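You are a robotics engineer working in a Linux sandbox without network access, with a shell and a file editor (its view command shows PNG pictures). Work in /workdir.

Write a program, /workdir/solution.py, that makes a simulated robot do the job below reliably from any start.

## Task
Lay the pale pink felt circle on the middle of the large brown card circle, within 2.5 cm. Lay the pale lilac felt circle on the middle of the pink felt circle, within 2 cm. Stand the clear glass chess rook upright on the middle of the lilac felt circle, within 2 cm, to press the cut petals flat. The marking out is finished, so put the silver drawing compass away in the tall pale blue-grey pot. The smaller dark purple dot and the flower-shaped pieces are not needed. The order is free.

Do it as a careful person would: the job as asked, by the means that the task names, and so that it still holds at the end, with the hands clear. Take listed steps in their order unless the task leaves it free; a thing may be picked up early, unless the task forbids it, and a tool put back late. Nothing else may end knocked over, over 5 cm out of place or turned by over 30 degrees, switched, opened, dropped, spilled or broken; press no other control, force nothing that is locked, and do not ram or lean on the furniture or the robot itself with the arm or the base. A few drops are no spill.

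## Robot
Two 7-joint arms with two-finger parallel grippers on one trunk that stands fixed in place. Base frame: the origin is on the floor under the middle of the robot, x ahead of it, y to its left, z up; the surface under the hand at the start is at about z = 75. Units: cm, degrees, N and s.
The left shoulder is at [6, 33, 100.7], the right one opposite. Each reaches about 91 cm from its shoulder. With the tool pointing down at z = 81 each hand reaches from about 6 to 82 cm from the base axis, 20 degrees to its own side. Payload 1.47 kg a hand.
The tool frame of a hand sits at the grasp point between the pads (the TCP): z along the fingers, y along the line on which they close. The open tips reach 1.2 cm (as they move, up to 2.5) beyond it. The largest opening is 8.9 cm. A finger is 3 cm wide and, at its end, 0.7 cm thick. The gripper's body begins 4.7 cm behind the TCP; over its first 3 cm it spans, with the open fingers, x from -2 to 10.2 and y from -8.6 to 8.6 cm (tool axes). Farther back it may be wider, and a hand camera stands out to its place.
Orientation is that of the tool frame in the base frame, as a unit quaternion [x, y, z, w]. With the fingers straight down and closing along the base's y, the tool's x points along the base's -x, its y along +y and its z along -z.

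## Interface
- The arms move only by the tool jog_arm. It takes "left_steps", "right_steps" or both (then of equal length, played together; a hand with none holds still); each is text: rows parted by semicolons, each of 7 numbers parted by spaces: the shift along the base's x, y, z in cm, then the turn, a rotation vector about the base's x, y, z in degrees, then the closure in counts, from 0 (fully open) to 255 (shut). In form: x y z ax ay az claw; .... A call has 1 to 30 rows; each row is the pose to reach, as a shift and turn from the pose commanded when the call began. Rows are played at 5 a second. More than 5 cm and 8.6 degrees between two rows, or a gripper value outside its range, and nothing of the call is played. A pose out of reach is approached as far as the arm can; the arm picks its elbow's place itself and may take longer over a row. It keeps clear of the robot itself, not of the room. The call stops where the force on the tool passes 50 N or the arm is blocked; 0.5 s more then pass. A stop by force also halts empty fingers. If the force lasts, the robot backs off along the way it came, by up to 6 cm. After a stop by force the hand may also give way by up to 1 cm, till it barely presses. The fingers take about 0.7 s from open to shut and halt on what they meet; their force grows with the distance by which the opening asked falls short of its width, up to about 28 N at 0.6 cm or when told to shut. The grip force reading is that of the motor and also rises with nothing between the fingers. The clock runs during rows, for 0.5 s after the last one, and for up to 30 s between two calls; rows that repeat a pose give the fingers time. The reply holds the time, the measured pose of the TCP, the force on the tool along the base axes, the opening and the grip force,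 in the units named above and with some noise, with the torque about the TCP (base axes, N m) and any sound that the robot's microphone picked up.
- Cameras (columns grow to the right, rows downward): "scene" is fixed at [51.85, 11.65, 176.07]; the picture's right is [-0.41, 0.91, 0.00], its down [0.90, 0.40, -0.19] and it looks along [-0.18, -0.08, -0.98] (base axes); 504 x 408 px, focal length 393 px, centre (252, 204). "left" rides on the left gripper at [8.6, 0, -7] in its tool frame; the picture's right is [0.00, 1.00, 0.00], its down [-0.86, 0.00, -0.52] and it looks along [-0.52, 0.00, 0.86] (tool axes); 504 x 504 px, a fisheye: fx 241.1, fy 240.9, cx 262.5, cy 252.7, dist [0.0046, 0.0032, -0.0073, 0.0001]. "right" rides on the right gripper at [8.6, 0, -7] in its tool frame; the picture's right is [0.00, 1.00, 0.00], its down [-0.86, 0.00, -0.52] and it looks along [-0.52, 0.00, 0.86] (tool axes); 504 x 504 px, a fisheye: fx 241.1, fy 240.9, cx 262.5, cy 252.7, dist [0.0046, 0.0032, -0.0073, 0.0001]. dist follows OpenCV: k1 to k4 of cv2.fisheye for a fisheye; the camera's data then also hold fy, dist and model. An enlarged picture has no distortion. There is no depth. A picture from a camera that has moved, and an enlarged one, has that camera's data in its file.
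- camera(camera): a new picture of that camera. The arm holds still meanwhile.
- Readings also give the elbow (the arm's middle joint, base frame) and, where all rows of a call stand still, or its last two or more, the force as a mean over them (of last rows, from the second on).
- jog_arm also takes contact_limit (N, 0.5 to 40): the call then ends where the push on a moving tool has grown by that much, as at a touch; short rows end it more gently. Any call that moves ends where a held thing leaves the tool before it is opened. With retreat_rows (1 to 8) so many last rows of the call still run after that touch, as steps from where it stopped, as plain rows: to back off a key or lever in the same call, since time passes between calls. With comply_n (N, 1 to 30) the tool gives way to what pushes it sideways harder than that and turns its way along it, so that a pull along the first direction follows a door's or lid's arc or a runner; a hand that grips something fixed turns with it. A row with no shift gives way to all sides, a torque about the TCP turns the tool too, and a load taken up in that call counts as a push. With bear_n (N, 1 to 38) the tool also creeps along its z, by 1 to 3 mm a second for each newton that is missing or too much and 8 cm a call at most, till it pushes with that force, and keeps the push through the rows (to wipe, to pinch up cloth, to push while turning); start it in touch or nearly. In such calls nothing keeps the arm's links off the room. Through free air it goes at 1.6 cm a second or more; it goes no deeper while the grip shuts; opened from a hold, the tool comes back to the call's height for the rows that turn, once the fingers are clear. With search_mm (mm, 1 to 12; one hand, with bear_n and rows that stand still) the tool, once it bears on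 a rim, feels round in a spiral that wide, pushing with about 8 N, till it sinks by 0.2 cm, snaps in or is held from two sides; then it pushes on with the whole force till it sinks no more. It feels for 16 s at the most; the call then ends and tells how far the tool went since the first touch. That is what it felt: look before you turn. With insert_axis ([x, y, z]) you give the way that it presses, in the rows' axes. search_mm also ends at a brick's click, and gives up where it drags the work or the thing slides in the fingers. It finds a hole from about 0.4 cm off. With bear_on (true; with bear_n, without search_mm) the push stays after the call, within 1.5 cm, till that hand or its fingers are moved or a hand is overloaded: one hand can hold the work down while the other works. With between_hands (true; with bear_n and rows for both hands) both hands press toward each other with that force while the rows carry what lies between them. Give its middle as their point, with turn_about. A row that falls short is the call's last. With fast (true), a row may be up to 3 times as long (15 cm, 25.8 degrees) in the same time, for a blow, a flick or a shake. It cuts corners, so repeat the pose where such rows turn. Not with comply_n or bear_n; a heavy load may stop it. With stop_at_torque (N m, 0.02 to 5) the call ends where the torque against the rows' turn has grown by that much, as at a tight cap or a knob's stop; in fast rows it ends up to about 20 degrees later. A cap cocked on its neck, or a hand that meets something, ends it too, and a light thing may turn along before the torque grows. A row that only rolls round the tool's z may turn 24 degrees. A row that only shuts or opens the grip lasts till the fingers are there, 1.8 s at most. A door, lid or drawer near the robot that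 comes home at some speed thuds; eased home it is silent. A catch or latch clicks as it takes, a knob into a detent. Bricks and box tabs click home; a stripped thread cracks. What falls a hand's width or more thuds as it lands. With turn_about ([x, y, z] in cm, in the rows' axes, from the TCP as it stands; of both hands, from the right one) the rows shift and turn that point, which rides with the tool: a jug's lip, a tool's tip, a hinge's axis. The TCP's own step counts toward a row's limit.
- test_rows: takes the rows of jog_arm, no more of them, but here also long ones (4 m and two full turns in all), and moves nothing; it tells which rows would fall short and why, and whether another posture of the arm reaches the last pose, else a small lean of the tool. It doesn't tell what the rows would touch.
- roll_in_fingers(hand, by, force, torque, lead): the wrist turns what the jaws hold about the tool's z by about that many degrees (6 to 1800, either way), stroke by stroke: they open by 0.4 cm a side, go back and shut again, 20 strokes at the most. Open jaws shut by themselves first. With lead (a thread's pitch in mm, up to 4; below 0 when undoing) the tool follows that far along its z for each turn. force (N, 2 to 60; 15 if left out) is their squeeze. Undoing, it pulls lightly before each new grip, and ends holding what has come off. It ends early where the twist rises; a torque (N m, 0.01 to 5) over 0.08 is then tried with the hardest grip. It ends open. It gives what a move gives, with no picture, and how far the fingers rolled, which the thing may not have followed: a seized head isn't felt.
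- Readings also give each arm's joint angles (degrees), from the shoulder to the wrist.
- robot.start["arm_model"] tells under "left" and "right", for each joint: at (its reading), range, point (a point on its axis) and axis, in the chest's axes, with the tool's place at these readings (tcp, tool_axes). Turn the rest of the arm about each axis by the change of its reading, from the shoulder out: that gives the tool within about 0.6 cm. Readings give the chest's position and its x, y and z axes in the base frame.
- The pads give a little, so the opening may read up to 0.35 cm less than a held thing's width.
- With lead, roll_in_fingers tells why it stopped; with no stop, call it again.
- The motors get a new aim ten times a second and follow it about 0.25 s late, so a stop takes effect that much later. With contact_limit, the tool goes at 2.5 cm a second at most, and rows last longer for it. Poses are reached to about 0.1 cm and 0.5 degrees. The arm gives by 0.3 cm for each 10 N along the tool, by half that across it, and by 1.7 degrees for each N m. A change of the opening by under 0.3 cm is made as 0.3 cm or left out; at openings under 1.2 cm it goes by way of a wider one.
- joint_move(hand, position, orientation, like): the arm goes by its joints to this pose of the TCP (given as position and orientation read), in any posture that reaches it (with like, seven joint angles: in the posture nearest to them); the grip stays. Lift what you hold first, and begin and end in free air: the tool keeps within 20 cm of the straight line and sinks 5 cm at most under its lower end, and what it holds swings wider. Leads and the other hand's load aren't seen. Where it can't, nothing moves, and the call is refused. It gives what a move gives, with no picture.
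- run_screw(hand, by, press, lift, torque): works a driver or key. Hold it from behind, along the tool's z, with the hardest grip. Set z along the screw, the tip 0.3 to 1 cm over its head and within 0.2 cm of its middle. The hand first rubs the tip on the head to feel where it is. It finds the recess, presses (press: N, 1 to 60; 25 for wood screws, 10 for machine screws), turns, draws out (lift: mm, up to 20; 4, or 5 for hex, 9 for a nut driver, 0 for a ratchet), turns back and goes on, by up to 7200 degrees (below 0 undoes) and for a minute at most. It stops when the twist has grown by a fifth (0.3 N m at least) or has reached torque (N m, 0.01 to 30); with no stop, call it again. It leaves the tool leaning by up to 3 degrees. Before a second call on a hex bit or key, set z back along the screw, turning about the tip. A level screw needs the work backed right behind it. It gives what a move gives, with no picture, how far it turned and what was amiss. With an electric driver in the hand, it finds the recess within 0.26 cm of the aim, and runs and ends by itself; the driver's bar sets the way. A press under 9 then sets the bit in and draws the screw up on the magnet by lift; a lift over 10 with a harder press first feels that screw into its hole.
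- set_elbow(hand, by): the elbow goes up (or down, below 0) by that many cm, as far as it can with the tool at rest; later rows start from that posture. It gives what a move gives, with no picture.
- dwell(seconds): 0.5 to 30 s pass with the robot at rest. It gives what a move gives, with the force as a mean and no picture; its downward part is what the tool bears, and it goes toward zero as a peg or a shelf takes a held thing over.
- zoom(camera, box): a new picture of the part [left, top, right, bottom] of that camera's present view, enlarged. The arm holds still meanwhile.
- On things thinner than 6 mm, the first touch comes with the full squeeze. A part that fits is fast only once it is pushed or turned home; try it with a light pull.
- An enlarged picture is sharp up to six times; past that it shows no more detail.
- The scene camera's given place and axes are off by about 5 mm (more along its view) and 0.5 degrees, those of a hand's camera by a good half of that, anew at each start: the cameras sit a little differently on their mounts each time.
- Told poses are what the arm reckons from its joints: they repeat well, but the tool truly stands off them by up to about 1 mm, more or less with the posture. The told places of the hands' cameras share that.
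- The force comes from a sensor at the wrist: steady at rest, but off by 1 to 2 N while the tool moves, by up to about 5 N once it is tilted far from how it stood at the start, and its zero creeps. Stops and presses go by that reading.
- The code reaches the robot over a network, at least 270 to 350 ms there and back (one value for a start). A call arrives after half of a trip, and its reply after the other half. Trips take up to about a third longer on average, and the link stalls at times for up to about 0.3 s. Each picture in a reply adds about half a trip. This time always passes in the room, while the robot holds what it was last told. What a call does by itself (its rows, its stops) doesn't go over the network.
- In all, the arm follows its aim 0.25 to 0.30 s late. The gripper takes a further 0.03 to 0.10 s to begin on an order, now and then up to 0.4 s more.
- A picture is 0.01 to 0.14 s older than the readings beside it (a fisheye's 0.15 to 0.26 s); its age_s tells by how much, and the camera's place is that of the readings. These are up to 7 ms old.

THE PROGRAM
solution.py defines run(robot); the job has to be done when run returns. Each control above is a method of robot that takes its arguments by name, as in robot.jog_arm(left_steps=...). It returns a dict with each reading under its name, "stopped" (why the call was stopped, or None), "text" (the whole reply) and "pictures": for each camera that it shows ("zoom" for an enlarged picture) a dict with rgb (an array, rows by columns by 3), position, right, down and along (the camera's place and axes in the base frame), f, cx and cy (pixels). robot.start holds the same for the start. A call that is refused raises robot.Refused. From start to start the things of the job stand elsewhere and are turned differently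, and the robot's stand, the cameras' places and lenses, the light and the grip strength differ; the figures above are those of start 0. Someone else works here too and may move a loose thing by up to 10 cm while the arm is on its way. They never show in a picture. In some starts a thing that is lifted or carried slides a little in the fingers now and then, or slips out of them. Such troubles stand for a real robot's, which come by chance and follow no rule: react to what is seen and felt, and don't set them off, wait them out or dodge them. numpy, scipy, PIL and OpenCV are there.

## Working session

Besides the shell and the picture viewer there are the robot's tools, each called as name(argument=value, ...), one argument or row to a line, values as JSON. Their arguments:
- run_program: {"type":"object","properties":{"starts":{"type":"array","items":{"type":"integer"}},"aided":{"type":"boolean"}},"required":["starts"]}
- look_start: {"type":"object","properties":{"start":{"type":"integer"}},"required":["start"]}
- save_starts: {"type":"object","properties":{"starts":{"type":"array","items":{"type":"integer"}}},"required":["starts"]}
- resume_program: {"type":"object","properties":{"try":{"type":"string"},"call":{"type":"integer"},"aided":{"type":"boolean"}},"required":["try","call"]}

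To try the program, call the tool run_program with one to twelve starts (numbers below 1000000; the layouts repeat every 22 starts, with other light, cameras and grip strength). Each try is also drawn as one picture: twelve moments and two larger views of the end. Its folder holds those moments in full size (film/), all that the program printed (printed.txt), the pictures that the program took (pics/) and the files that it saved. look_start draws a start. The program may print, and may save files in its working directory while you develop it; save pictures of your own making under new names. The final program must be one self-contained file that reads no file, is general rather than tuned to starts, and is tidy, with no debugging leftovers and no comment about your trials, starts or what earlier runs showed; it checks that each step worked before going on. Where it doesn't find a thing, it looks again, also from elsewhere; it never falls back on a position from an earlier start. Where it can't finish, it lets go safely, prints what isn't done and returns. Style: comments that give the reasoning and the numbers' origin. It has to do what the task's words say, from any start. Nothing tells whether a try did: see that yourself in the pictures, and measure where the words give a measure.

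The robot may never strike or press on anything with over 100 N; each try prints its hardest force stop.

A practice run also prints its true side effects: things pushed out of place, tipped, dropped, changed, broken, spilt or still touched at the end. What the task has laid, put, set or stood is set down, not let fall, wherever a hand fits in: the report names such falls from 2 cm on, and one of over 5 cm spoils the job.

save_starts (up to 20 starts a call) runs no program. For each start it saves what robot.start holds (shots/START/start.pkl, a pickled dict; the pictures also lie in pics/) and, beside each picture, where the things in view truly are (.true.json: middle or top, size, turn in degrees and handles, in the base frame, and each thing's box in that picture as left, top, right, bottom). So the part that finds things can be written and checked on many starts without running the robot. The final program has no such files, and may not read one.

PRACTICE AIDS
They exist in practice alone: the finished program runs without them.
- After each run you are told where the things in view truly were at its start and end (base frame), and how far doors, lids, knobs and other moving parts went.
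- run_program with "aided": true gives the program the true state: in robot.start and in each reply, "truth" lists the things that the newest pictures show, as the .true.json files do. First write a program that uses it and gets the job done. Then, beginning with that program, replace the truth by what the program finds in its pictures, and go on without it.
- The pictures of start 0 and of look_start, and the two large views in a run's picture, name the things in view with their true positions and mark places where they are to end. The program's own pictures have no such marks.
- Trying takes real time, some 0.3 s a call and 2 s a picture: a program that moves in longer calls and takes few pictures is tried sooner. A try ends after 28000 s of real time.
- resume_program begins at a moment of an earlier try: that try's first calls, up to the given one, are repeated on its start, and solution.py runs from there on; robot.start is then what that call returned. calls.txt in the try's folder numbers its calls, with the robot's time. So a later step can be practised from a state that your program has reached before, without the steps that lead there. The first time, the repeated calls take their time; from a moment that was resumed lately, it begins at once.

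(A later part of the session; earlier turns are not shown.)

```bash
cd /workdir; mkdir -p dev view; cat > dev/common.py <<'E'
import json, pickle, numpy as np, cv2
def truth(s):
    d={}
    for c in ('scene','left','right'):
        for t in json.load(open(f'/workdir/shots/{s}/pics/000_{c}.true.json'))['things']:
            d.setdefault(t['name'],dict(t,boxes={}))
            if 'box' in t: d[t['name']]['boxes'][c]=t['box']
    return d
def start(s): return pickle.load(open(f'/workdir/shots/{s}/start.pkl','rb'))
E
cd dev; python3 -c "
from common import *
for s in range(22):
    T=truth(s); S=start(s)
    print('---',s,S['left_position'],S['right_position'],S['pictures']['scene']['position'],S['chest position'], S['left_orientation'])
    for n in ['pink felt circle','lilac felt circle','large card circle','glass chess rook','drawing compass','compass leg','pencil pot']:
        t=T.get(n)
        if t is None: print('   ',n,'NOT SEEN'); continue
        print('   ',n,{k:t[k] for k in ('centre','size','yaw','tilt','foot_top_z','pivot','now') if k in t},list(t['boxes']))
    print('    others',[n for n in T if n not in ['pink felt circle','lilac felt circle','large card circle','glass chess rook','drawing compass','compass leg','pencil pot']])
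"
```

```text
--- 0 [35.67, 16.2, 113.12] [43.82, -14.84, 106.41] [ 51.85  11.65 176.07] [0.0, -0.0, 100.68] [0.0, 1.0, 0.0, 0.0]
    pink felt circle {'centre': [35.0, -12.5, 75.1]} ['scene', 'left', 'right']
    lilac felt circle {'centre': [35.0, -19.5, 75.1]} ['scene', 'left', 'right']
    large card circle {'centre': [54.0, -11.0, 75.0]} ['scene', 'left', 'right']
    glass chess rook {'centre': [31.6, 9.1, 77.8], 'size': [2.9, 2.8, 4.9], 'yaw': -78.0, 'tilt': 0, 'foot_top_z': [75.3, 80.2]} ['scene', 'left', 'right']
    drawing compass {'centre': [29.3, -6.6, 75.4], 'size': [10.5, 2.5, 0.9], 'yaw': 3.0, 'tilt': 1, 'foot_top_z': [74.8, 75.9]} ['scene', 'left', 'right']
    compass leg {'centre': [30.6, -10.0, 75.3], 'pivot': [32.8, -6.6, 75.4], 'now': 48.1} ['scene', 'left', 'right']
    pencil pot {'centre': [57.9, 21.5, 79.8], 'size': [6.8, 6.8, 9.0], 'yaw': 170.0, 'tilt': 0, 'foot_top_z': [75.3, 84.3]} ['scene', 'left', 'right']
    others ['small white felt dot', 'light felt leaf', 'dark felt leaf', 'coral felt flower', 'glue gun switch', 'glue gun trigger', 'small purple felt dot', 'cordless glue gun', 'pink felt flower']
--- 1 [39.62, 23.99, 105.7] [37.47, -11.42, 115.6] [ 45.66   8.58 178.08] [-0.01, 0.0, 100.71] [-0.001, 1.0, 0.0, 0.002]
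    pink felt circle {'centre': [40.0, -12.5, 75.1]} ['scene', 'left', 'right']
    lilac felt circle {'centre': [40.0, -19.5, 75.1]} ['scene', 'left', 'right']
    large card circle {'centre': [59.0, -11.0, 75.0]} ['scene', 'left', 'right']
    glass chess rook {'centre': [40.9, 16.0, 77.8], 'size': [2.9, 2.8, 4.9], 'yaw': -82.0, 'tilt': 0, 'foot_top_z': [75.3, 80.2]} ['scene', 'left', 'right']
    drawing compass {'centre': [41.0, -5.1, 75.4], 'size': [10.5, 2.5, 0.9], 'yaw': -39.0, 'tilt': 1, 'foot_top_z': [74.8, 75.9]} ['scene', 'left', 'right']
    compass leg {'centre': [39.6, -8.5, 75.3], 'pivot': [43.6, -7.4, 75.4], 'now': 48.1} ['scene', 'left', 'right']
    pencil pot {'centre': [69.0, 21.0, 79.7], 'size': [6.8, 6.8, 9.0], 'yaw': -90.0, 'tilt': 3, 'foot_top_z': [75.0, 84.3]} ['scene', 'left', 'right']
    others ['lilac felt sheet', 'cutting mat', 'short pencil', 'medium card circle', 'pink felt sheet', 'small card circle', 'purple felt offcut', 'wooden stuffing stick', 'small white felt dot']
--- 2 [38.53, 25.54, 108.79] [38.13, -8.94, 109.39] [ 27.56   4.45 178.67] [0.0, -0.01, 100.71] [0.002, 1.0, -0.001, 0.0]
    pink felt circle {'centre': [30.0, -7.5, 75.1]} ['scene', 'left', 'right']
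    lilac felt circle {'centre': [30.0, -14.5, 75.1]} ['scene', 'left', 'right']
    large card circle {'centre': [49.0, -6.0, 75.0]} ['scene', 'left', 'right']
    glass chess rook {'centre': [31.0, 10.5, 77.8], 'size': [2.9, 2.8, 4.9], 'yaw': -45.0, 'tilt': 0, 'foot_top_z': [75.3, 80.2]} ['scene', 'left', 'right']
    drawing compass {'centre': [22.0, 0.5, 75.4], 'size': [10.5, 2.5, 0.9], 'yaw': 72.0, 'tilt': 1, 'foot_top_z': [74.8, 75.9]} ['scene', 'left', 'right']
    compass leg NOT SEEN
    pencil pot {'centre': [59.0, 26.0, 79.7], 'size': [6.8, 6.8, 9.0], 'yaw': -90.0, 'tilt': 3, 'foot_top_z': [75.0, 84.3]} ['scene', 'left', 'right']
    others ['cutting mat', 'medium card circle', 'small white felt dot', 'short pencil', 'light felt leaf', 'lilac felt sheet', 'small card circle', 'dark felt leaf', 'glue gun switch', 'wooden stuffing stick']
--- 3 [39.88, 23.55, 107.99] [37.14, -12.22, 109.7] [ 68.35  -0.21 174.83] [-0.01, -0.01, 100.71] [-0.001, 1.0, 0.0, 0.0]
    pink felt circle {'centre': [40.0, -7.5, 75.1]} ['scene', 'left', 'right']
    lilac felt circle {'centre': [40.0, -14.5, 75.1]} ['scene', 'left', 'right']
    large card circle {'centre': [59.0, -6.0, 75.0]} ['scene', 'left', 'right']
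    glass chess rook {'centre': [40.5, 12.1, 77.8], 'size': [2.9, 2.8, 4.9], 'yaw': 172.0, 'tilt': 0, 'foot_top_z': [75.3, 80.2]} ['scene', 'left', 'right']
    drawing compass {'centre': [42.4, 2.0, 75.4], 'size': [10.5, 2.5, 0.9], 'yaw': -96.0, 'tilt': 1, 'foot_top_z': [74.8, 75.9]} ['scene', 'left', 'right']
    compass leg {'centre': [38.8, 1.3, 75.3], 'pivot': [41.8, -1.5, 75.4], 'now': 48.1} ['scene', 'left', 'right']
    pencil pot {'centre': [69.0, 26.0, 79.7], 'size': [6.8, 6.8, 9.0], 'yaw': -90.0, 'tilt': 3, 'foot_top_z': [75.0, 84.3]} ['scene', 'left', 'right']
    others ['glue gun switch', 'cutting mat', 'lilac felt sheet', 'coral felt flower', 'small white felt dot', 'small purple felt dot', 'light felt leaf', 'medium card circle', 'glue gun trigger']
--- 4 [34.53, 18.48, 115.14] [37.93, -9.71, 106.99] [ 28.38   7.63 177.4 ] [-0.0, 0.0, 100.71] [0.002, 1.0, -0.001, 0.0]
    pink felt circle {'centre': [35.0, -12.5, 75.1]} ['scene', 'left', 'right']
    lilac felt circle {'centre': [35.0, -19.5, 75.1]} ['scene', 'left', 'right']
    large card circle {'centre': [54.0, -11.0, 75.0]} ['scene', 'left', 'right']
    glass chess rook {'centre': [37.0, 11.5, 77.8], 'size': [2.9, 2.8, 4.9], 'yaw': 106.0, 'tilt': 0, 'foot_top_z': [75.3, 80.2]} ['scene', 'left', 'right']
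    drawing compass {'centre': [26.9, -10.4, 75.4], 'size': [10.5, 2.5, 0.9], 'yaw': 82.0, 'tilt': 1, 'foot_top_z': [74.8, 75.9]} ['scene', 'left', 'right']
    compass leg {'centre': [30.5, -9.9, 75.4], 'pivot': [27.6, -7.0, 75.4], 'now': 48.1} ['scene', 'left', 'right']
    pencil pot {'centre': [64.0, 21.0, 79.7], 'size': [6.8, 6.8, 9.0], 'yaw': -90.0, 'tilt': 3, 'foot_top_z': [75.0, 84.3]} ['scene', 'left', 'right']
    others ['small white felt dot', 'light felt leaf', 'coral felt flower', 'dark felt leaf', 'small purple felt dot', 'glue gun switch', 'glue gun trigger', 'pink felt flower', 'cutting mat']
--- 5 [40.97, 21.49, 105.3] [38.16, -8.85, 112.49] [ 63.89  24.87 174.21] [0.0, 0.01, 100.69] [-0.001, 1.0, -0.001, 0.001]
    pink felt circle {'centre': [40.0, -7.5, 75.1]} ['scene', 'left', 'right']
    lilac felt circle {'centre': [40.0, -14.5, 75.1]} ['scene', 'left', 'right']
    large card circle {'centre': [59.0, -6.0, 75.0]} ['scene', 'left', 'right']
    glass chess rook {'centre': [41.8, 16.0, 77.8], 'size': [2.9, 2.8, 4.9], 'yaw': -115.0, 'tilt': 0, 'foot_top_z': [75.3, 80.2]} ['scene', 'left', 'right']
    drawing compass {'centre': [36.7, 2.3, 75.4], 'size': [10.5, 2.5, 0.9], 'yaw': -90.0, 'tilt': 1, 'foot_top_z': [74.8, 75.9]} ['scene', 'left', 'right']
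    compass leg {'centre': [33.2, 1.3, 75.3], 'pivot': [36.5, -1.2, 75.4], 'now': 48.1} ['scene', 'left', 'right']
    pencil pot {'centre': [69.0, 26.0, 79.7], 'size': [6.8, 6.8, 9.0], 'yaw': -90.0, 'tilt': 3, 'foot_top_z': [75.0, 84.3]} ['scene', 'left', 'right']
    others ['cutting mat', 'medium card circle', 'lilac felt sheet', 'short pencil', 'small card circle', 'wooden stuffing stick', 'small white felt dot', 'glue gun switch', 'light felt leaf']
--- 6 [37.3, 11.87, 112.75] [35.84, -15.62, 109.75] [ 44.51   4.39 177.32] [0.0, -0.0, 100.69] [0.0, 1.0, 0.0, 0.0]
    pink felt circle {'centre': [35.0, -17.5, 75.1]} ['scene', 'left', 'right']
    lilac felt circle {'centre': [35.0, -24.5, 75.1]} ['scene', 'left', 'right']
    large card circle {'centre': [54.0, -16.0, 75.0]} ['scene', 'left', 'right']
    glass chess rook {'centre': [45.1, -0.3, 77.8], 'size': [2.9, 2.8, 4.9], 'yaw': -146.0, 'tilt': 0, 'foot_top_z': [75.3, 80.2]} ['scene', 'left', 'right']
    drawing compass {'centre': [32.7, -7.6, 75.4], 'size': [10.5, 2.5, 0.9], 'yaw': 127.0, 'tilt': 1, 'foot_top_z': [74.8, 75.9]} ['scene', 'left', 'right']
    compass leg {'centre': [34.8, -4.6, 75.3], 'pivot': [30.7, -4.7, 75.4], 'now': 48.1} ['scene', 'left', 'right']
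    pencil pot {'centre': [64.0, 16.0, 79.7], 'size': [6.8, 6.8, 9.0], 'yaw': -90.0, 'tilt': 3, 'foot_top_z': [75.0, 84.3]} ['scene', 'left', 'right']
    others ['small white felt dot', 'light felt leaf', 'coral felt flower', 'small purple felt dot', 'glue gun switch', 'cutting mat', 'dark felt leaf', 'medium card circle', 'lilac felt sheet']
--- 7 [38.28, 8.45, 112.91] [38.12, -26.17, 109.02] [ 60.44 -13.72 177.08] [0.01, 0.0, 100.67] [0.0, 1.0, 0.0, 0.0]
    pink felt circle {'centre': [35.0, -22.5, 75.1]} ['scene', 'left', 'right']
    lilac felt circle {'centre': [35.0, -29.5, 75.1]} ['scene', 'left', 'right']
    large card circle {'centre': [54.0, -21.0, 75.0]} ['scene', 'left', 'right']
    glass chess rook {'centre': [32.2, -4.4, 77.8], 'size': [2.9, 2.8, 4.9], 'yaw': 159.0, 'tilt': 0, 'foot_top_z': [75.3, 80.2]} ['scene', 'left', 'right']
    drawing compass {'centre': [36.8, -11.6, 75.4], 'size': [10.5, 2.5, 0.9], 'yaw': 177.0, 'tilt': 3, 'foot_top_z': [74.7, 76.0]} ['scene', 'left', 'right']
    compass leg {'centre': [35.9, -8.1, 75.5], 'pivot': [33.3, -11.3, 75.4], 'now': 48.1} ['scene', 'left', 'right']
    pencil pot {'centre': [64.4, 19.2, 79.7], 'size': [6.8, 6.8, 9.0], 'yaw': 91.0, 'tilt': 3, 'foot_top_z': [75.0, 84.3]} ['scene', 'left', 'right']
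    others ['small white felt dot', 'glue gun switch', 'light felt leaf', 'coral felt flower', 'dark felt leaf', 'glue gun trigger', 'small purple felt dot', 'cordless glue gun', 'pink felt flower']
--- 8 [36.35, 14.65, 111.19] [43.99, -14.37, 105.63] [ 65.76  21.99 174.06] [-0.0, 0.01, 100.69] [0.0, 1.0, 0.0, 0.0]
    pink felt circle {'centre': [45.0, -12.5, 75.1]} ['scene', 'left', 'right']
    lilac felt circle {'centre': [45.0, -19.5, 75.1]} ['scene', 'left', 'right']
    large card circle {'centre': [64.0, -11.0, 75.0]} ['scene', 'left', 'right']
    glass chess rook {'centre': [46.7, 4.8, 77.8], 'size': [2.9, 2.8, 4.9], 'yaw': 70.0, 'tilt': 0, 'foot_top_z': [75.3, 80.2]} ['scene', 'left', 'right']
    drawing compass {'centre': [52.9, -1.1, 75.4], 'size': [10.5, 2.5, 0.9], 'yaw': 2.0, 'tilt': 1, 'foot_top_z': [74.8, 75.9]} ['scene', 'left', 'right']
    compass leg {'centre': [54.1, -4.6, 75.3], 'pivot': [56.4, -1.2, 75.4], 'now': 48.1} ['scene', 'left', 'right']
    pencil pot {'centre': [74.0, 21.0, 79.7], 'size': [6.8, 6.8, 9.0], 'yaw': -90.0, 'tilt': 3, 'foot_top_z': [75.0, 84.3]} ['scene', 'left', 'right']
    others ['small white felt dot', 'light felt leaf', 'coral felt flower', 'small purple felt dot', 'glue gun switch', 'dark felt leaf', 'glue gun trigger', 'pink felt flower', 'cordless glue gun']
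--- 9 [40.49, 22.55, 105.25] [37.39, -11.72, 106.88] [ 57.61   3.72 179.28] [-0.0, 0.0, 100.71] [-0.001, 1.0, 0.0, 0.0]
    pink felt circle {'centre': [39.9, -7.7, 75.1]} ['scene', 'left', 'right']
    lilac felt circle {'centre': [40.0, -14.5, 75.1]} ['scene', 'left', 'right']
    large card circle {'centre': [59.0, -6.0, 75.0]} ['scene', 'left', 'right']
    glass chess rook {'centre': [48.2, 21.4, 77.8], 'size': [2.9, 2.8, 4.9], 'yaw': -171.0, 'tilt': 0, 'foot_top_z': [75.3, 80.2]} ['scene', 'left', 'right']
    drawing compass {'centre': [42.0, 2.8, 75.4], 'size': [10.5, 2.5, 0.9], 'yaw': 8.0, 'tilt': 1, 'foot_top_z': [74.8, 75.9]} ['scene', 'left', 'right']
    compass leg {'centre': [43.6, -0.5, 75.3], 'pivot': [45.5, 3.1, 75.4], 'now': 48.1} ['scene', 'left', 'right']
    pencil pot {'centre': [69.3, 31.0, 79.7], 'size': [6.8, 6.8, 9.0], 'yaw': -175.0, 'tilt': 3, 'foot_top_z': [75.0, 84.3]} ['scene', 'left', 'right']
    others ['cutting mat', 'glue gun switch', 'lilac felt sheet', 'small white felt dot', 'coral felt flower', 'light felt leaf', 'medium card circle', 'small purple felt dot', 'glue gun trigger']
--- 10 [37.63, 10.86, 111.51] [36.57, -14.0, 109.71] [ 68.89   2.57 173.73] [-0.0, 0.02, 100.7] [0.0, 1.0, 0.0, 0.0]
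    pink felt circle {'centre': [40.0, -17.5, 75.1]} ['scene', 'left', 'right']
    lilac felt circle {'centre': [40.0, -24.5, 75.1]} ['scene', 'left', 'right']
    large card circle {'centre': [59.0, -16.0, 75.0]} ['scene', 'left', 'right']
    glass chess rook {'centre': [51.0, 8.3, 77.8], 'size': [2.9, 2.8, 4.9], 'yaw': -150.0, 'tilt': 0, 'foot_top_z': [75.3, 80.2]} ['scene', 'left', 'right']
    drawing compass {'centre': [31.6, -16.7, 75.4], 'size': [10.5, 2.5, 0.9], 'yaw': -103.0, 'tilt': 5, 'foot_top_z': [74.8, 76.0]} ['scene', 'left', 'right']
    compass leg {'centre': [27.9, -17.0, 75.1], 'pivot': [30.6, -20.1, 75.4], 'now': 48.1} ['scene', 'left', 'right']
    pencil pot {'centre': [69.0, 16.0, 79.7], 'size': [6.8, 6.8, 9.0], 'yaw': -90.0, 'tilt': 3, 'foot_top_z': [75.0, 84.3]} ['scene', 'left', 'right']
    others ['small white felt dot', 'light felt leaf', 'small purple felt dot', 'coral felt flower', 'cutting mat', 'lilac felt sheet', 'medium card circle', 'glue gun switch', 'dark felt leaf']
--- 11 [37.18, 12.6, 112.7] [41.86, -19.74, 107.17] [ 12.22 -17.52 171.75] [0.01, 0.01, 100.71] [-0.001, 1.0, 0.001, 0.0]
    pink felt circle {'centre': [35.0, -17.5, 75.1]} ['scene', 'left', 'right']
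    lilac felt circle {'centre': [35.0, -24.5, 75.1]} ['scene', 'left', 'right']
    large card circle {'centre': [54.0, -16.0, 75.0]} ['scene', 'left', 'right']
    glass chess rook {'centre': [40.9, 5.1, 77.8], 'size': [2.9, 2.8, 4.9], 'yaw': -65.0, 'tilt': 0, 'foot_top_z': [75.3, 80.2]} ['scene', 'left', 'right']
    drawing compass {'centre': [30.7, -7.9, 75.4], 'size': [10.5, 2.5, 0.9], 'yaw': -150.0, 'tilt': 3, 'foot_top_z': [74.7, 76.0]} ['scene', 'left', 'right']
    compass leg {'centre': [28.0, -5.4, 75.5], 'pivot': [27.6, -9.5, 75.4], 'now': 48.1} ['scene', 'left', 'right']
    pencil pot {'centre': [64.0, 16.0, 79.7], 'size': [6.8, 6.8, 9.0], 'yaw': -90.0, 'tilt': 3, 'foot_top_z': [75.0, 84.3]} ['scene', 'left', 'right']
    others ['small white felt dot', 'light felt leaf', 'dark felt leaf', 'glue gun switch', 'coral felt flower', 'glue gun trigger', 'small purple felt dot', 'cordless glue gun', 'pink felt flower']
--- 12 [44.34, 13.26, 105.99] [34.66, -18.26, 110.66] [ 59.05   6.85 211.56] [0.03, -0.01, 100.71] [0.0, 1.0, 0.0, 0.0]
    pink felt circle {'centre': [40.0, -17.5, 75.1]} ['scene', 'left', 'right']
    lilac felt circle {'centre': [40.0, -24.5, 75.1]} ['scene', 'left', 'right']
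    large card circle {'centre': [59.0, -16.0, 75.0]} ['scene', 'left', 'right']
    glass chess rook {'centre': [49.3, 8.4, 77.8], 'size': [2.9, 2.8, 4.9], 'yaw': -166.0, 'tilt': 0, 'foot_top_z': [75.3, 80.2]} ['scene', 'left', 'right']
    drawing compass {'centre': [31.4, -13.1, 75.4], 'size': [10.5, 2.5, 0.9], 'yaw': 105.0, 'tilt': 1, 'foot_top_z': [74.8, 75.9]} ['scene', 'left', 'right']
    compass leg {'centre': [34.5, -11.2, 75.3], 'pivot': [30.7, -9.7, 75.4], 'now': 48.1} ['scene', 'left', 'right']
    pencil pot {'centre': [69.0, 16.0, 79.7], 'size': [6.8, 6.8, 9.0], 'yaw': -90.0, 'tilt': 3, 'foot_top_z': [75.0, 84.3]} ['scene', 'left', 'right']
    others ['cutting mat', 'medium card circle', 'lilac felt sheet', 'short pencil', 'small card circle', 'wooden stuffing stick', 'small white felt dot', 'small purple felt dot', 'glue gun switch']
--- 13 [37.48, 11.46, 114.87] [34.01, -19.47, 111.1] [ 55.97 -10.76 213.32] [-0.01, 0.02, 100.71] [0.0, 1.0, 0.0, -0.001]
    pink felt circle {'centre': [40.0, -17.5, 75.1]} ['scene', 'left', 'right']
    lilac felt circle {'centre': [40.0, -24.5, 75.1]} ['scene', 'left', 'right']
    large card circle {'centre': [59.0, -16.0, 75.0]} ['scene', 'left', 'right']
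    glass chess rook {'centre': [35.0, 3.5, 77.8], 'size': [2.9, 2.8, 4.9], 'yaw': 21.0, 'tilt': 0, 'foot_top_z': [75.3, 80.2]} ['scene', 'left', 'right']
    drawing compass {'centre': [37.5, -7.7, 75.4], 'size': [10.5, 2.5, 0.9], 'yaw': -54.0, 'tilt': 1, 'foot_top_z': [74.8, 75.9]} ['scene', 'left', 'right']
    compass leg {'centre': [35.3, -10.6, 75.3], 'pivot': [39.4, -10.7, 75.4], 'now': 48.1} ['scene', 'left', 'right']
    pencil pot {'centre': [69.0, 16.0, 79.7], 'size': [6.8, 6.8, 9.0], 'yaw': -90.0, 'tilt': 3, 'foot_top_z': [75.0, 84.3]} ['scene', 'left', 'right']
    others ['glue gun switch', 'small purple felt dot', 'small white felt dot', 'coral felt flower', 'light felt leaf', 'glue gun trigger', 'pink felt flower', 'dark felt leaf', 'cordless glue gun']
--- 14 [34.32, 18.93, 113.83] [38.27, -8.27, 115.17] [ 63.56  34.55 172.55] [-0.02, 0.01, 100.67] [0.0, 1.0, 0.0, 0.001]
    pink felt circle {'centre': [50.0, -7.5, 75.1]} ['scene', 'left', 'right']
    lilac felt circle {'centre': [50.0, -14.5, 75.1]} ['scene', 'left', 'right']
    large card circle {'centre': [69.0, -6.0, 75.0]} ['scene', 'left', 'right']
    glass chess rook {'centre': [61.2, 9.2, 77.8], 'size': [2.9, 2.8, 4.9], 'yaw': 160.0, 'tilt': 0, 'foot_top_z': [75.3, 80.2]} ['scene', 'left', 'right']
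    drawing compass {'centre': [55.1, 0.0, 75.4], 'size': [10.5, 2.5, 0.9], 'yaw': 26.0, 'tilt': 1, 'foot_top_z': [74.8, 75.9]} ['scene', 'left', 'right']
    compass leg {'centre': [57.6, -2.7, 75.4], 'pivot': [58.3, 1.4, 75.4], 'now': 48.1} ['scene', 'left', 'right']
    pencil pot {'centre': [73.7, 28.6, 79.9], 'size': [6.8, 6.8, 9.0], 'yaw': 175.0, 'tilt': 1, 'foot_top_z': [75.3, 84.4]} ['scene', 'left', 'right']
    others ['glue gun switch', 'small purple felt dot', 'coral felt flower', 'small white felt dot', 'pink felt flower', 'glue gun trigger', 'light felt leaf']
--- 15 [37.01, 12.83, 109.37] [39.79, -23.63, 105.14] [ 72.97   5.16 172.22] [0.01, 0.0, 100.72] [0.001, 1.0, 0.0, 0.001]
    pink felt circle {'centre': [40.0, -17.5, 75.1]} ['scene', 'left', 'right']
    lilac felt circle {'centre': [40.0, -24.5, 75.1]} ['scene', 'left', 'right']
    large card circle {'centre': [59.0, -16.0, 75.0]} ['scene', 'left', 'right']
    glass chess rook {'centre': [44.1, 4.6, 77.8], 'size': [2.9, 2.8, 4.9], 'yaw': -12.0, 'tilt': 0, 'foot_top_z': [75.3, 80.2]} ['scene', 'left', 'right']
    drawing compass {'centre': [41.8, -8.3, 75.4], 'size': [10.5, 2.5, 0.9], 'yaw': 13.0, 'tilt': 1, 'foot_top_z': [74.8, 75.9]} ['scene', 'left', 'right']
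    compass leg {'centre': [43.6, -11.5, 75.4], 'pivot': [45.3, -7.7, 75.4], 'now': 48.1} ['scene', 'left', 'right']
    pencil pot {'centre': [69.0, 16.0, 79.7], 'size': [6.8, 6.8, 9.0], 'yaw': -90.0, 'tilt': 3, 'foot_top_z': [75.0, 84.3]} ['scene', 'left', 'right']
    others ['glue gun switch', 'light felt leaf', 'coral felt flower', 'small white felt dot', 'small purple felt dot', 'glue gun trigger', 'dark felt leaf', 'pink felt flower', 'cordless glue gun']
--- 16 [34.51, 18.47, 111.17] [38.67, -6.25, 114.36] [ 68.43  16.81 172.75] [0.01, 0.0, 100.69] [0.002, 1.0, -0.001, 0.001]
    pink felt circle {'centre': [35.0, -7.5, 75.1]} ['scene', 'left', 'right']
    lilac felt circle {'centre': [35.0, -14.5, 75.1]} ['scene', 'left', 'right']
    large card circle {'centre': [54.0, -6.0, 75.0]} ['scene', 'left', 'right']
    glass chess rook {'centre': [35.7, 15.2, 77.8], 'size': [2.9, 2.8, 4.9], 'yaw': -43.0, 'tilt': 0, 'foot_top_z': [75.3, 80.2]} ['scene', 'left', 'right']
    drawing compass {'centre': [38.6, 3.1, 75.4], 'size': [10.5, 2.5, 0.9], 'yaw': -170.0, 'tilt': 3, 'foot_top_z': [74.7, 76.0]} ['scene', 'left', 'right']
    compass leg {'centre': [36.9, 6.4, 75.5], 'pivot': [35.1, 2.6, 75.4], 'now': 48.1} ['scene', 'left', 'right']
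    pencil pot {'centre': [64.0, 26.0, 79.7], 'size': [6.8, 6.8, 9.0], 'yaw': -90.0, 'tilt': 3, 'foot_top_z': [75.0, 84.3]} ['scene', 'left', 'right']
    others ['cutting mat', 'small white felt dot', 'medium card circle', 'lilac felt sheet', 'light felt leaf', 'small card circle', 'glue gun switch', 'short pencil', 'coral felt flower']
--- 17 [36.09, 28.9, 113.8] [38.69, -6.21, 108.79] [ 38.9   17.35 178.96] [-0.01, 0.01, 100.69] [0.0, 1.0, 0.0, 0.0]
    pink felt circle {'centre': [30.0, -7.5, 75.1]} ['scene', 'left', 'right']
    lilac felt circle {'centre': [30.0, -14.5, 75.1]} ['scene', 'left', 'right']
    large card circle {'centre': [49.0, -6.0, 75.0]} ['scene', 'left', 'right']
    glass chess rook {'centre': [27.2, 19.6, 77.8], 'size': [2.9, 2.8, 4.9], 'yaw': 70.0, 'tilt': 0, 'foot_top_z': [75.3, 80.2]} ['scene', 'left', 'right']
    drawing compass {'centre': [48.3, 4.1, 75.4], 'size': [10.5, 2.5, 0.9], 'yaw': -4.0, 'tilt': 1, 'foot_top_z': [74.8, 75.9]} ['scene', 'left', 'right']
    compass leg {'centre': [49.1, 0.5, 75.3], 'pivot': [51.8, 3.7, 75.4], 'now': 48.1} ['scene', 'left', 'right']
    pencil pot {'centre': [59.0, 26.0, 79.7], 'size': [6.8, 6.8, 9.0], 'yaw': -90.0, 'tilt': 3, 'foot_top_z': [75.0, 84.3]} ['scene', 'left', 'right']
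    others ['small white felt dot', 'light felt leaf', 'dark felt leaf', 'coral felt flower', 'cutting mat', 'glue gun switch', 'lilac felt sheet', 'short pencil', 'medium card circle']
--- 18 [34.46, 18.53, 113.9] [44.54, -12.59, 106.07] [ 71.84  29.   172.22] [-0.02, 0.01, 100.72] [0.0, 1.0, 0.0, 0.0]
    pink felt circle {'centre': [45.0, -7.5, 75.1]} ['scene', 'left', 'right']
    lilac felt circle {'centre': [45.0, -14.5, 75.1]} ['scene', 'left', 'right']
    large card circle {'centre': [64.0, -6.0, 75.0]} ['scene', 'left', 'right']
    glass chess rook {'centre': [51.0, 17.2, 77.8], 'size': [2.9, 2.8, 4.9], 'yaw': -20.0, 'tilt': 0, 'foot_top_z': [75.3, 80.2]} ['scene', 'left', 'right']
    drawing compass {'centre': [49.5, -0.4, 75.4], 'size': [10.5, 2.5, 0.9], 'yaw': -155.0, 'tilt': 1, 'foot_top_z': [74.8, 75.9]} ['scene', 'left', 'right']
    compass leg {'centre': [47.0, 2.3, 75.3], 'pivot': [46.3, -1.7, 75.4], 'now': 48.1} ['scene', 'left', 'right']
    pencil pot {'centre': [74.0, 26.0, 79.7], 'size': [6.8, 6.8, 9.0], 'yaw': -90.0, 'tilt': 3, 'foot_top_z': [75.0, 84.3]} ['scene', 'left', 'right']
    others ['glue gun switch', 'small white felt dot', 'light felt leaf', 'coral felt flower', 'small purple felt dot', 'glue gun trigger', 'dark felt leaf', 'pink felt flower', 'cordless glue gun']
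--- 19 [34.68, 18.16, 111.5] [38.45, -7.38, 109.77] [ 29.     7.57 178.37] [-0.0, -0.01, 100.68] [0.0, 1.0, 0.0, 0.0]
    pink felt circle {'centre': [35.0, -7.5, 75.1]} ['scene', 'left', 'right']
    lilac felt circle {'centre': [35.0, -14.5, 75.1]} ['scene', 'left', 'right']
    large card circle {'centre': [54.0, -6.0, 75.0]} ['scene', 'left', 'right']
    glass chess rook {'centre': [34.9, 19.1, 77.8], 'size': [2.9, 2.8, 4.9], 'yaw': 159.0, 'tilt': 0, 'foot_top_z': [75.3, 80.2]} ['scene', 'left', 'right']
    drawing compass {'centre': [35.1, -2.0, 75.4], 'size': [10.5, 2.5, 0.9], 'yaw': -9.0, 'tilt': 1, 'foot_top_z': [74.8, 75.9]} ['scene', 'left', 'right']
    compass leg {'centre': [35.6, -5.6, 75.4], 'pivot': [38.5, -2.7, 75.4], 'now': 48.1} ['scene', 'left', 'right']
    pencil pot {'centre': [64.0, 26.0, 79.7], 'size': [6.8, 6.8, 9.0], 'yaw': -90.0, 'tilt': 3, 'foot_top_z': [75.0, 84.3]} ['scene', 'left', 'right']
    others ['small white felt dot', 'light felt leaf', 'coral felt flower', 'glue gun switch', 'dark felt leaf', 'small purple felt dot', 'cutting mat', 'medium card circle', 'glue gun trigger']
--- 20 [37.87, 10.0, 112.28] [41.29, -20.85, 105.21] [ 19.13  -7.1  176.04] [-0.01, 0.01, 100.7] [0.001, 1.0, 0.0, 0.001]
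    pink felt circle {'centre': [40.0, -17.5, 75.1]} ['scene', 'left', 'right']
    lilac felt circle {'centre': [40.0, -24.5, 75.1]} ['scene', 'left', 'right']
    large card circle {'centre': [59.0, -16.0, 75.0]} ['scene', 'left', 'right']
    glass chess rook {'centre': [37.0, 7.0, 77.8], 'size': [2.9, 2.8, 4.9], 'yaw': -100.0, 'tilt': 0, 'foot_top_z': [75.3, 80.2]} ['scene', 'left', 'right']
    drawing compass {'centre': [33.4, -22.7, 75.4], 'size': [10.5, 2.5, 0.9], 'yaw': 87.0, 'tilt': 1, 'foot_top_z': [74.8, 75.9]} ['scene', 'left', 'right']
    compass leg {'centre': [36.9, -21.8, 75.4], 'pivot': [33.7, -19.2, 75.4], 'now': 48.1} ['scene', 'left', 'right']
    pencil pot {'centre': [69.0, 16.0, 79.7], 'size': [6.8, 6.8, 9.0], 'yaw': -90.0, 'tilt': 3, 'foot_top_z': [75.0, 84.3]} ['scene', 'left', 'right']
    others ['small white felt dot', 'light felt leaf', 'coral felt flower', 'glue gun switch', 'small purple felt dot', 'dark felt leaf', 'glue gun trigger', 'pink felt flower', 'cordless glue gun']
--- 21 [38.46, 7.04, 115.91] [42.88, -31.77, 106.16] [ 13.45 -20.07 172.23] [-0.01, 0.01, 100.7] [0.001, 1.0, -0.001, 0.0]
    pink felt circle {'centre': [35.0, -22.5, 75.1]} ['scene', 'left', 'right']
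    lilac felt circle {'centre': [35.0, -29.5, 75.1]} ['scene', 'left', 'right']
    large card circle {'centre': [54.0, -21.0, 75.0]} ['scene', 'left', 'right']
    glass chess rook {'centre': [39.1, 5.7, 77.8], 'size': [2.9, 2.8, 4.9], 'yaw': -55.0, 'tilt': 0, 'foot_top_z': [75.3, 80.2]} ['scene', 'left', 'right']
    drawing compass {'centre': [26.1, -18.8, 75.4], 'size': [10.5, 2.5, 0.9], 'yaw': 101.0, 'tilt': 1, 'foot_top_z': [74.8, 75.9]} ['scene', 'left', 'right']
    compass leg {'centre': [29.3, -17.1, 75.3], 'pivot': [25.6, -15.3, 75.4], 'now': 48.1} ['scene', 'left', 'right']
    pencil pot {'centre': [64.0, 11.0, 79.7], 'size': [6.8, 6.8, 9.0], 'yaw': -90.0, 'tilt': 3, 'foot_top_z': [75.0, 84.3]} ['scene', 'left', 'right']
    others ['glue gun switch', 'light felt leaf', 'dark felt leaf', 'small white felt dot', 'coral felt flower', 'cordless glue gun', 'small purple felt dot', 'glue stick', 'pink felt flower']
```

```bash
cd /workdir/dev; python3 -c "
from common import *
for k in range(0,22,6):
    ims=[]
    for s in range(k,k+6):
        if s<22:
            im=start(s)['pictures']['scene']['rgb'][:,:,::-1].copy(); cv2.putText(im,str(s),(5,25),0,0.9,(0,255,0),2)
        else: im=np.zeros((408,504,3),np.uint8)
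        ims.append(im)
    cv2.imwrite(f'../view/scene{k}.png',np.vstack([np.hstack(ims[:3]),np.hstack(ims[3:])]))
"
```

```text
(no output)
```

View /workdir/view/scene0.png

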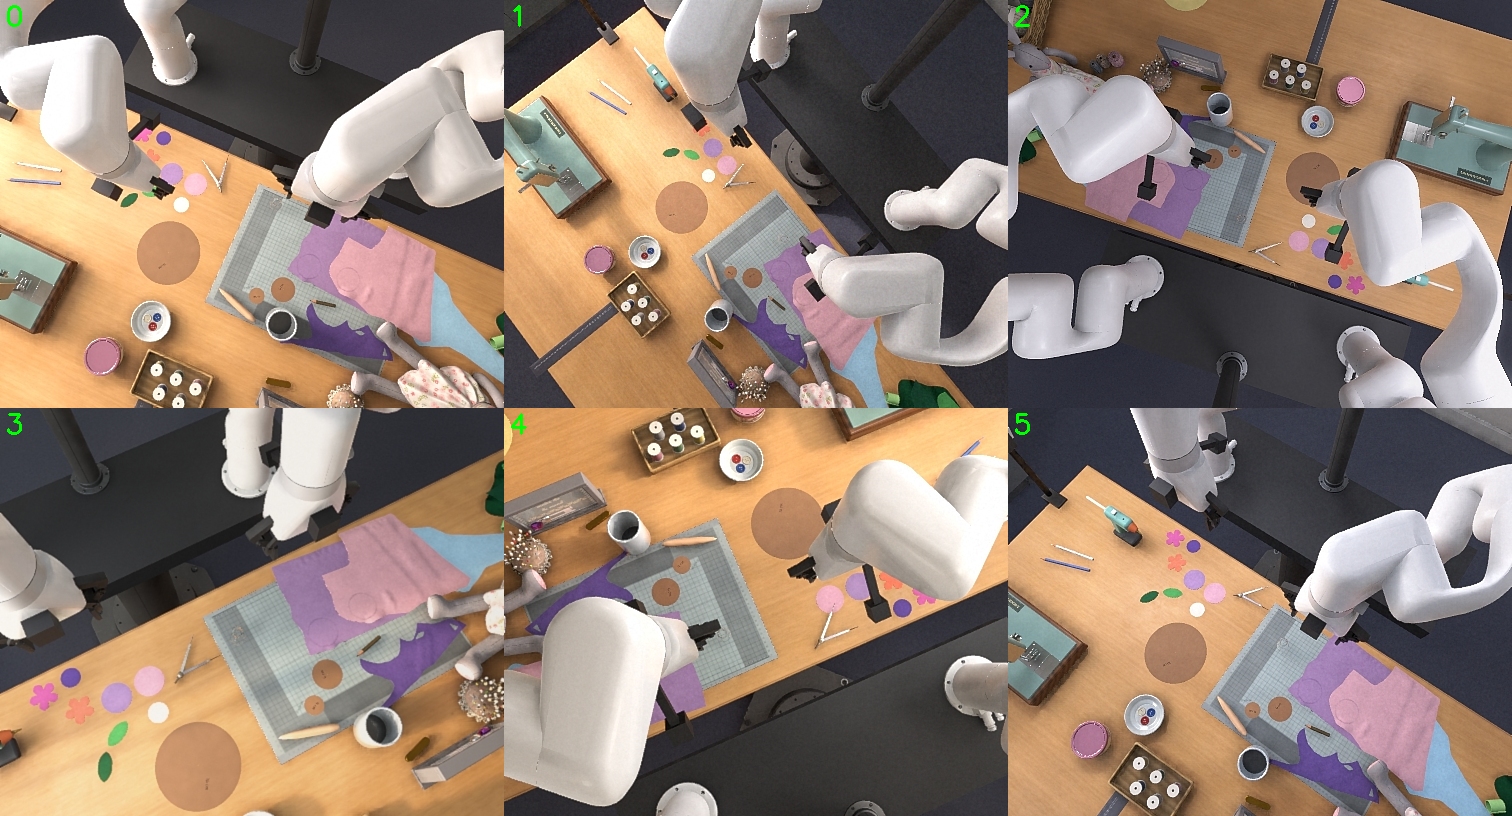

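View /workdir/view/scene12.png

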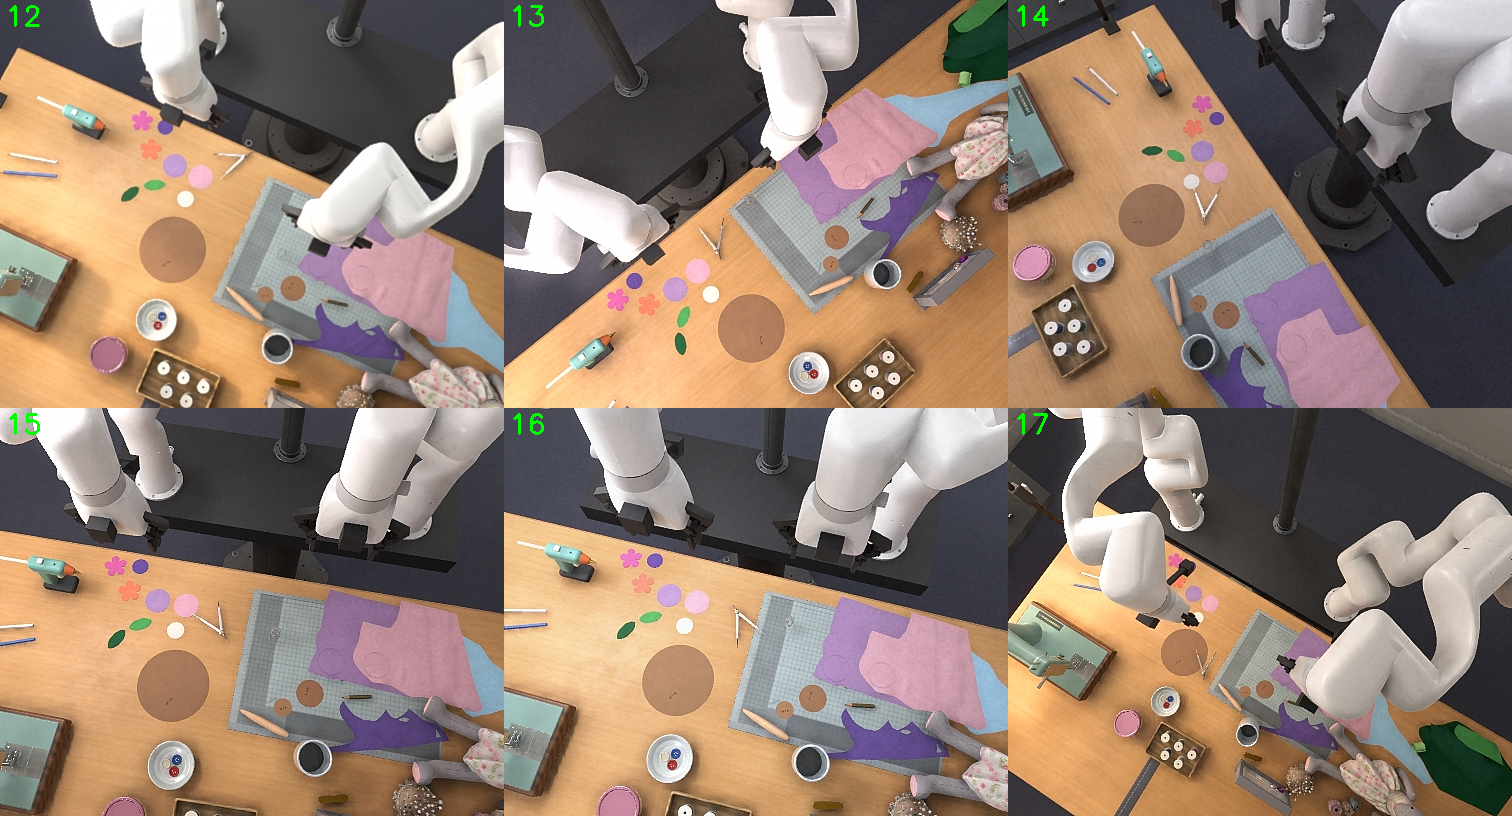

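```bash
cd /workdir/dev; python3 -c "
from common import *
S=start(0)
a=S['pictures']['right']['rgb'][:,:,::-1]; b=S['pictures']['left']['rgb'][:,:,::-1]
cv2.imwrite('../view/a.png',cv2.resize(np.hstack([a,b]),None,fx=1.6,fy=1.6,interpolation=cv2.INTER_CUBIC))
ims=[]
for s in range(22):
    T=truth(s);S=start(s)
    row=[]
    for c in ('scene','left','right'):
        bx=T['glass chess rook']['boxes'][c]; cx=(bx[0]+bx[2])//2; cy=(bx[1]+bx[3])//2
        im=cv2.getRectSubPix(S['pictures'][c]['rgb'][:,:,::-1].copy(),(44,44),(cx,cy))
        row.append(cv2.resize(im,(132,132),interpolation=cv2.INTER_CUBIC))
    ims.append(np.vstack(row))
cv2.imwrite('../view/b.png',np.vstack([np.hstack(ims[:11]),np.hstack(ims[11:])]))
"
```

```text
(no output)
```

View /workdir/view/a.png

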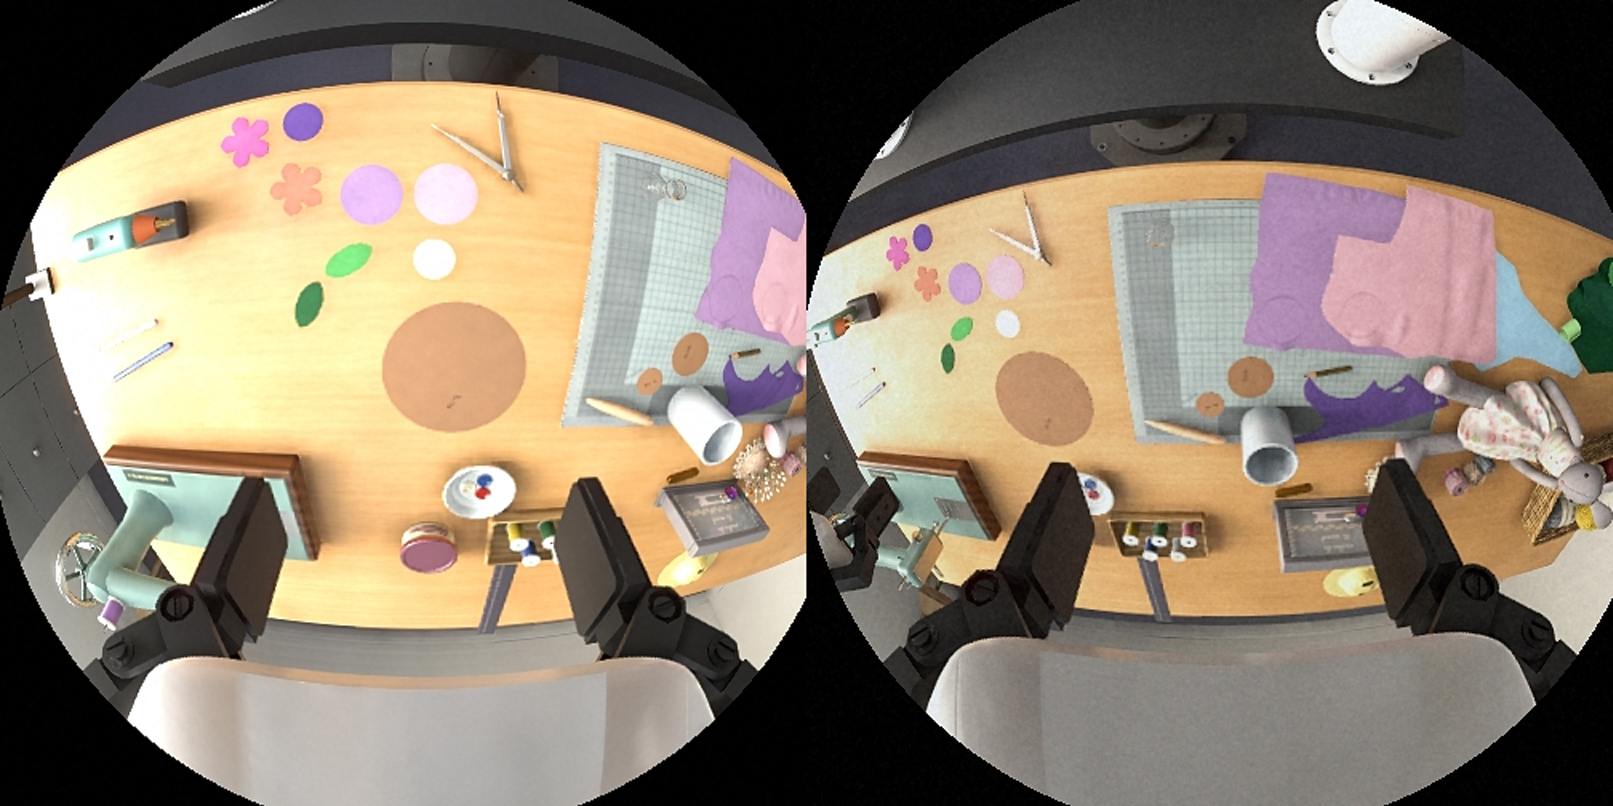

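View /workdir/view/b.png

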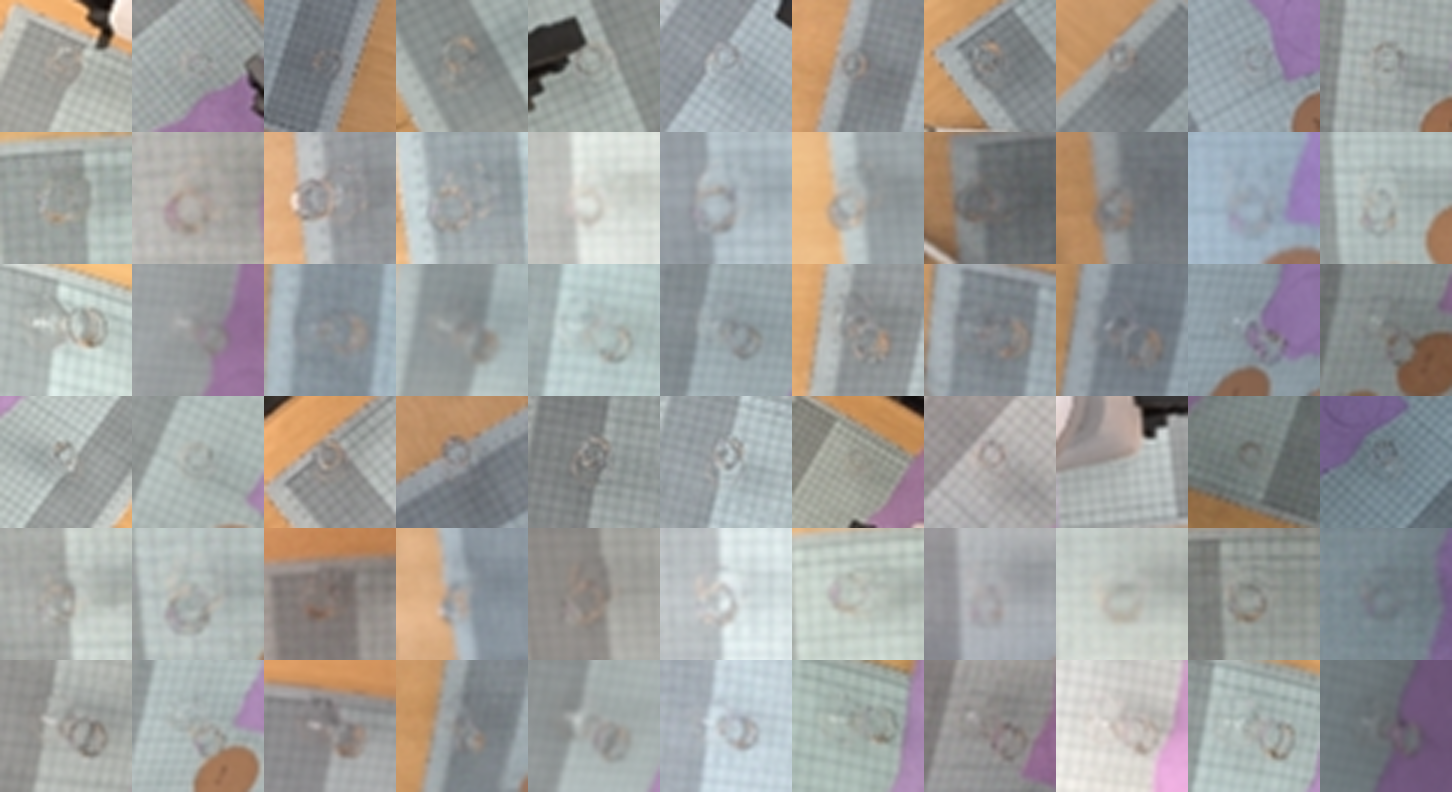

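```bash
cd /workdir; cat > dev/lib0.py <<'E'
import math, pickle, time
import numpy as np, cv2
from scipy.spatial.transform import Rotation as Rot

def project(cam, P):
    d = np.asarray(P, float) - cam['position']
    x, y, z = d @ cam['right'], d @ cam['down'], d @ cam['along']
    if cam.get('model') == 'fisheye':
        r = np.hypot(x, y) + 1e-9
        th = np.arctan2(r, z); k = cam['dist']; t2 = th * th
        s = th * (1 + t2 * (k[0] + t2 * (k[1] + t2 * (k[2] + t2 * k[3])))) / r
        return np.stack([cam['cx'] + cam['f'] * x * s, cam['cy'] + cam['fy'] * y * s], -1)
    return np.stack([cam['cx'] + cam['f'] * x / z, cam['cy'] + cam.get('fy', cam['f']) * y / z], -1)

def down(yaw=0, pitch=0):
    return Rot.from_euler('z', yaw, degrees=True) * Rot.from_euler('y', pitch, degrees=True) * Rot.from_quat([0, 1, 0, 0])

class Arm:
    def __init__(s, robot, side, W):
        s.robot, s.side, s.W = robot, side, W
        s.p = np.array(robot.start[side + '_position'], float)
        s.R = Rot.from_quat(robot.start[side + '_orientation'])
        s.claw = 0
    def go(s, p=None, R=None, claw=None, step=4.0, turn=8.0, hold=0, **kw):
        p = s.p if p is None else np.array(p, float); R = s.R if R is None else R
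        claw = s.claw if claw is None else claw
        d = p - s.p; rv = (R * s.R.inv()).as_rotvec(degrees=True)
        n = max(1, math.ceil(max(np.linalg.norm(d) / step, np.linalg.norm(rv) / turn)))
        if n + hold > 30:
            f = 0.5
            s.go(s.p + d * f, Rot.from_rotvec(rv * f, degrees=True) * s.R, s.claw, step, turn, **kw)
            return s.go(p, R, claw, step, turn, hold, **kw)
        rows = ['%.3f %.3f %.3f %.3f %.3f %.3f %d' % (*(d * min(i, n) / n), *(rv * min(i, n) / n), claw) for i in range(1, n + hold + 1)]
        r = s.robot.jog_arm(**{s.side + '_steps': '; '.join(rows)}, **kw)
        s.W['last'] = r
        s.claw = claw
        if r['stopped'] or 'bear_n' in kw:
            s.p = np.array(r[s.side + '_position'], float); s.R = R if not r['stopped'] else Rot.from_quat(r[s.side + '_orientation'])
        else:
            s.p, s.R = p, R
        print(s.side, 'to', np.round(p, 2), 'claw', claw, kw, '->', r[s.side + '_position'], 'F', r[s.side + '_wrist_force'], 'open', r[s.side + '_opening'], r[s.side + '_finger_force'], 'stop', r['stopped'])
        return r

def tr(r, name):
    t = r.get('truth')
    if isinstance(t, dict): t = t.get('things', t)
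    for x in t:
        if x['name'] == name: return x

def zoom_at(robot, camname, cam, P, half):
    u, v = project(cam, P)
    return robot.zoom(camera=camname, box=[int(u - half), int(v - half), int(u + half), int(v + half)])
E
cat dev/lib0.py > solution.py; cat >> solution.py <<'E'

def run(robot):
    W = {}
    L, R = Arm(robot, 'left', W), Arm(robot, 'right', W)
    S = robot.start
    print(type(S.get('truth')), str(S.get('truth'))[:300])
    rook = np.array(tr(S, 'glass chess rook')['centre']); comp = np.array(tr(S, 'drawing compass')['centre'])
    z = zoom_at(robot, 'scene', S['pictures']['scene'], rook, 42)
    print(z['text']); print({k: v for k, v in z['pictures']['zoom'].items() if k != 'rgb'}, z['pictures']['zoom']['rgb'].shape, list(z['pictures']))
    z = zoom_at(robot, 'left', S['pictures']['left'], rook, 42)
    print({k: v for k, v in z['pictures']['zoom'].items() if k != 'rgb'}, z['pictures']['zoom']['rgb'].shape)
    z = zoom_at(robot, 'right', S['pictures']['right'], rook, 42)
    z = zoom_at(robot, 'right', S['pictures']['right'], comp, 50)
    r = L.go([rook[0], rook[1], 90], down())
    print(r['text']); print(list(r['pictures']), list(r))
    z = zoom_at(robot, 'left', r['pictures']['left'], rook, 60)
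    r = L.go([rook[0] + 12, rook[1] + 10, 88], down())
    z = zoom_at(robot, 'left', r['pictures']['left'], rook, 60)
    r = L.go([35, 25, 105], down())
    r = R.go([comp[0] + 5, comp[1], 85], down())
    z = zoom_at(robot, 'right', r['pictures']['right'], comp, 100)
    for c in (0, 60, 120, 180, 220, 255):
        r = R.go(claw=c, hold=3)
E
```

```text
(no output)
```

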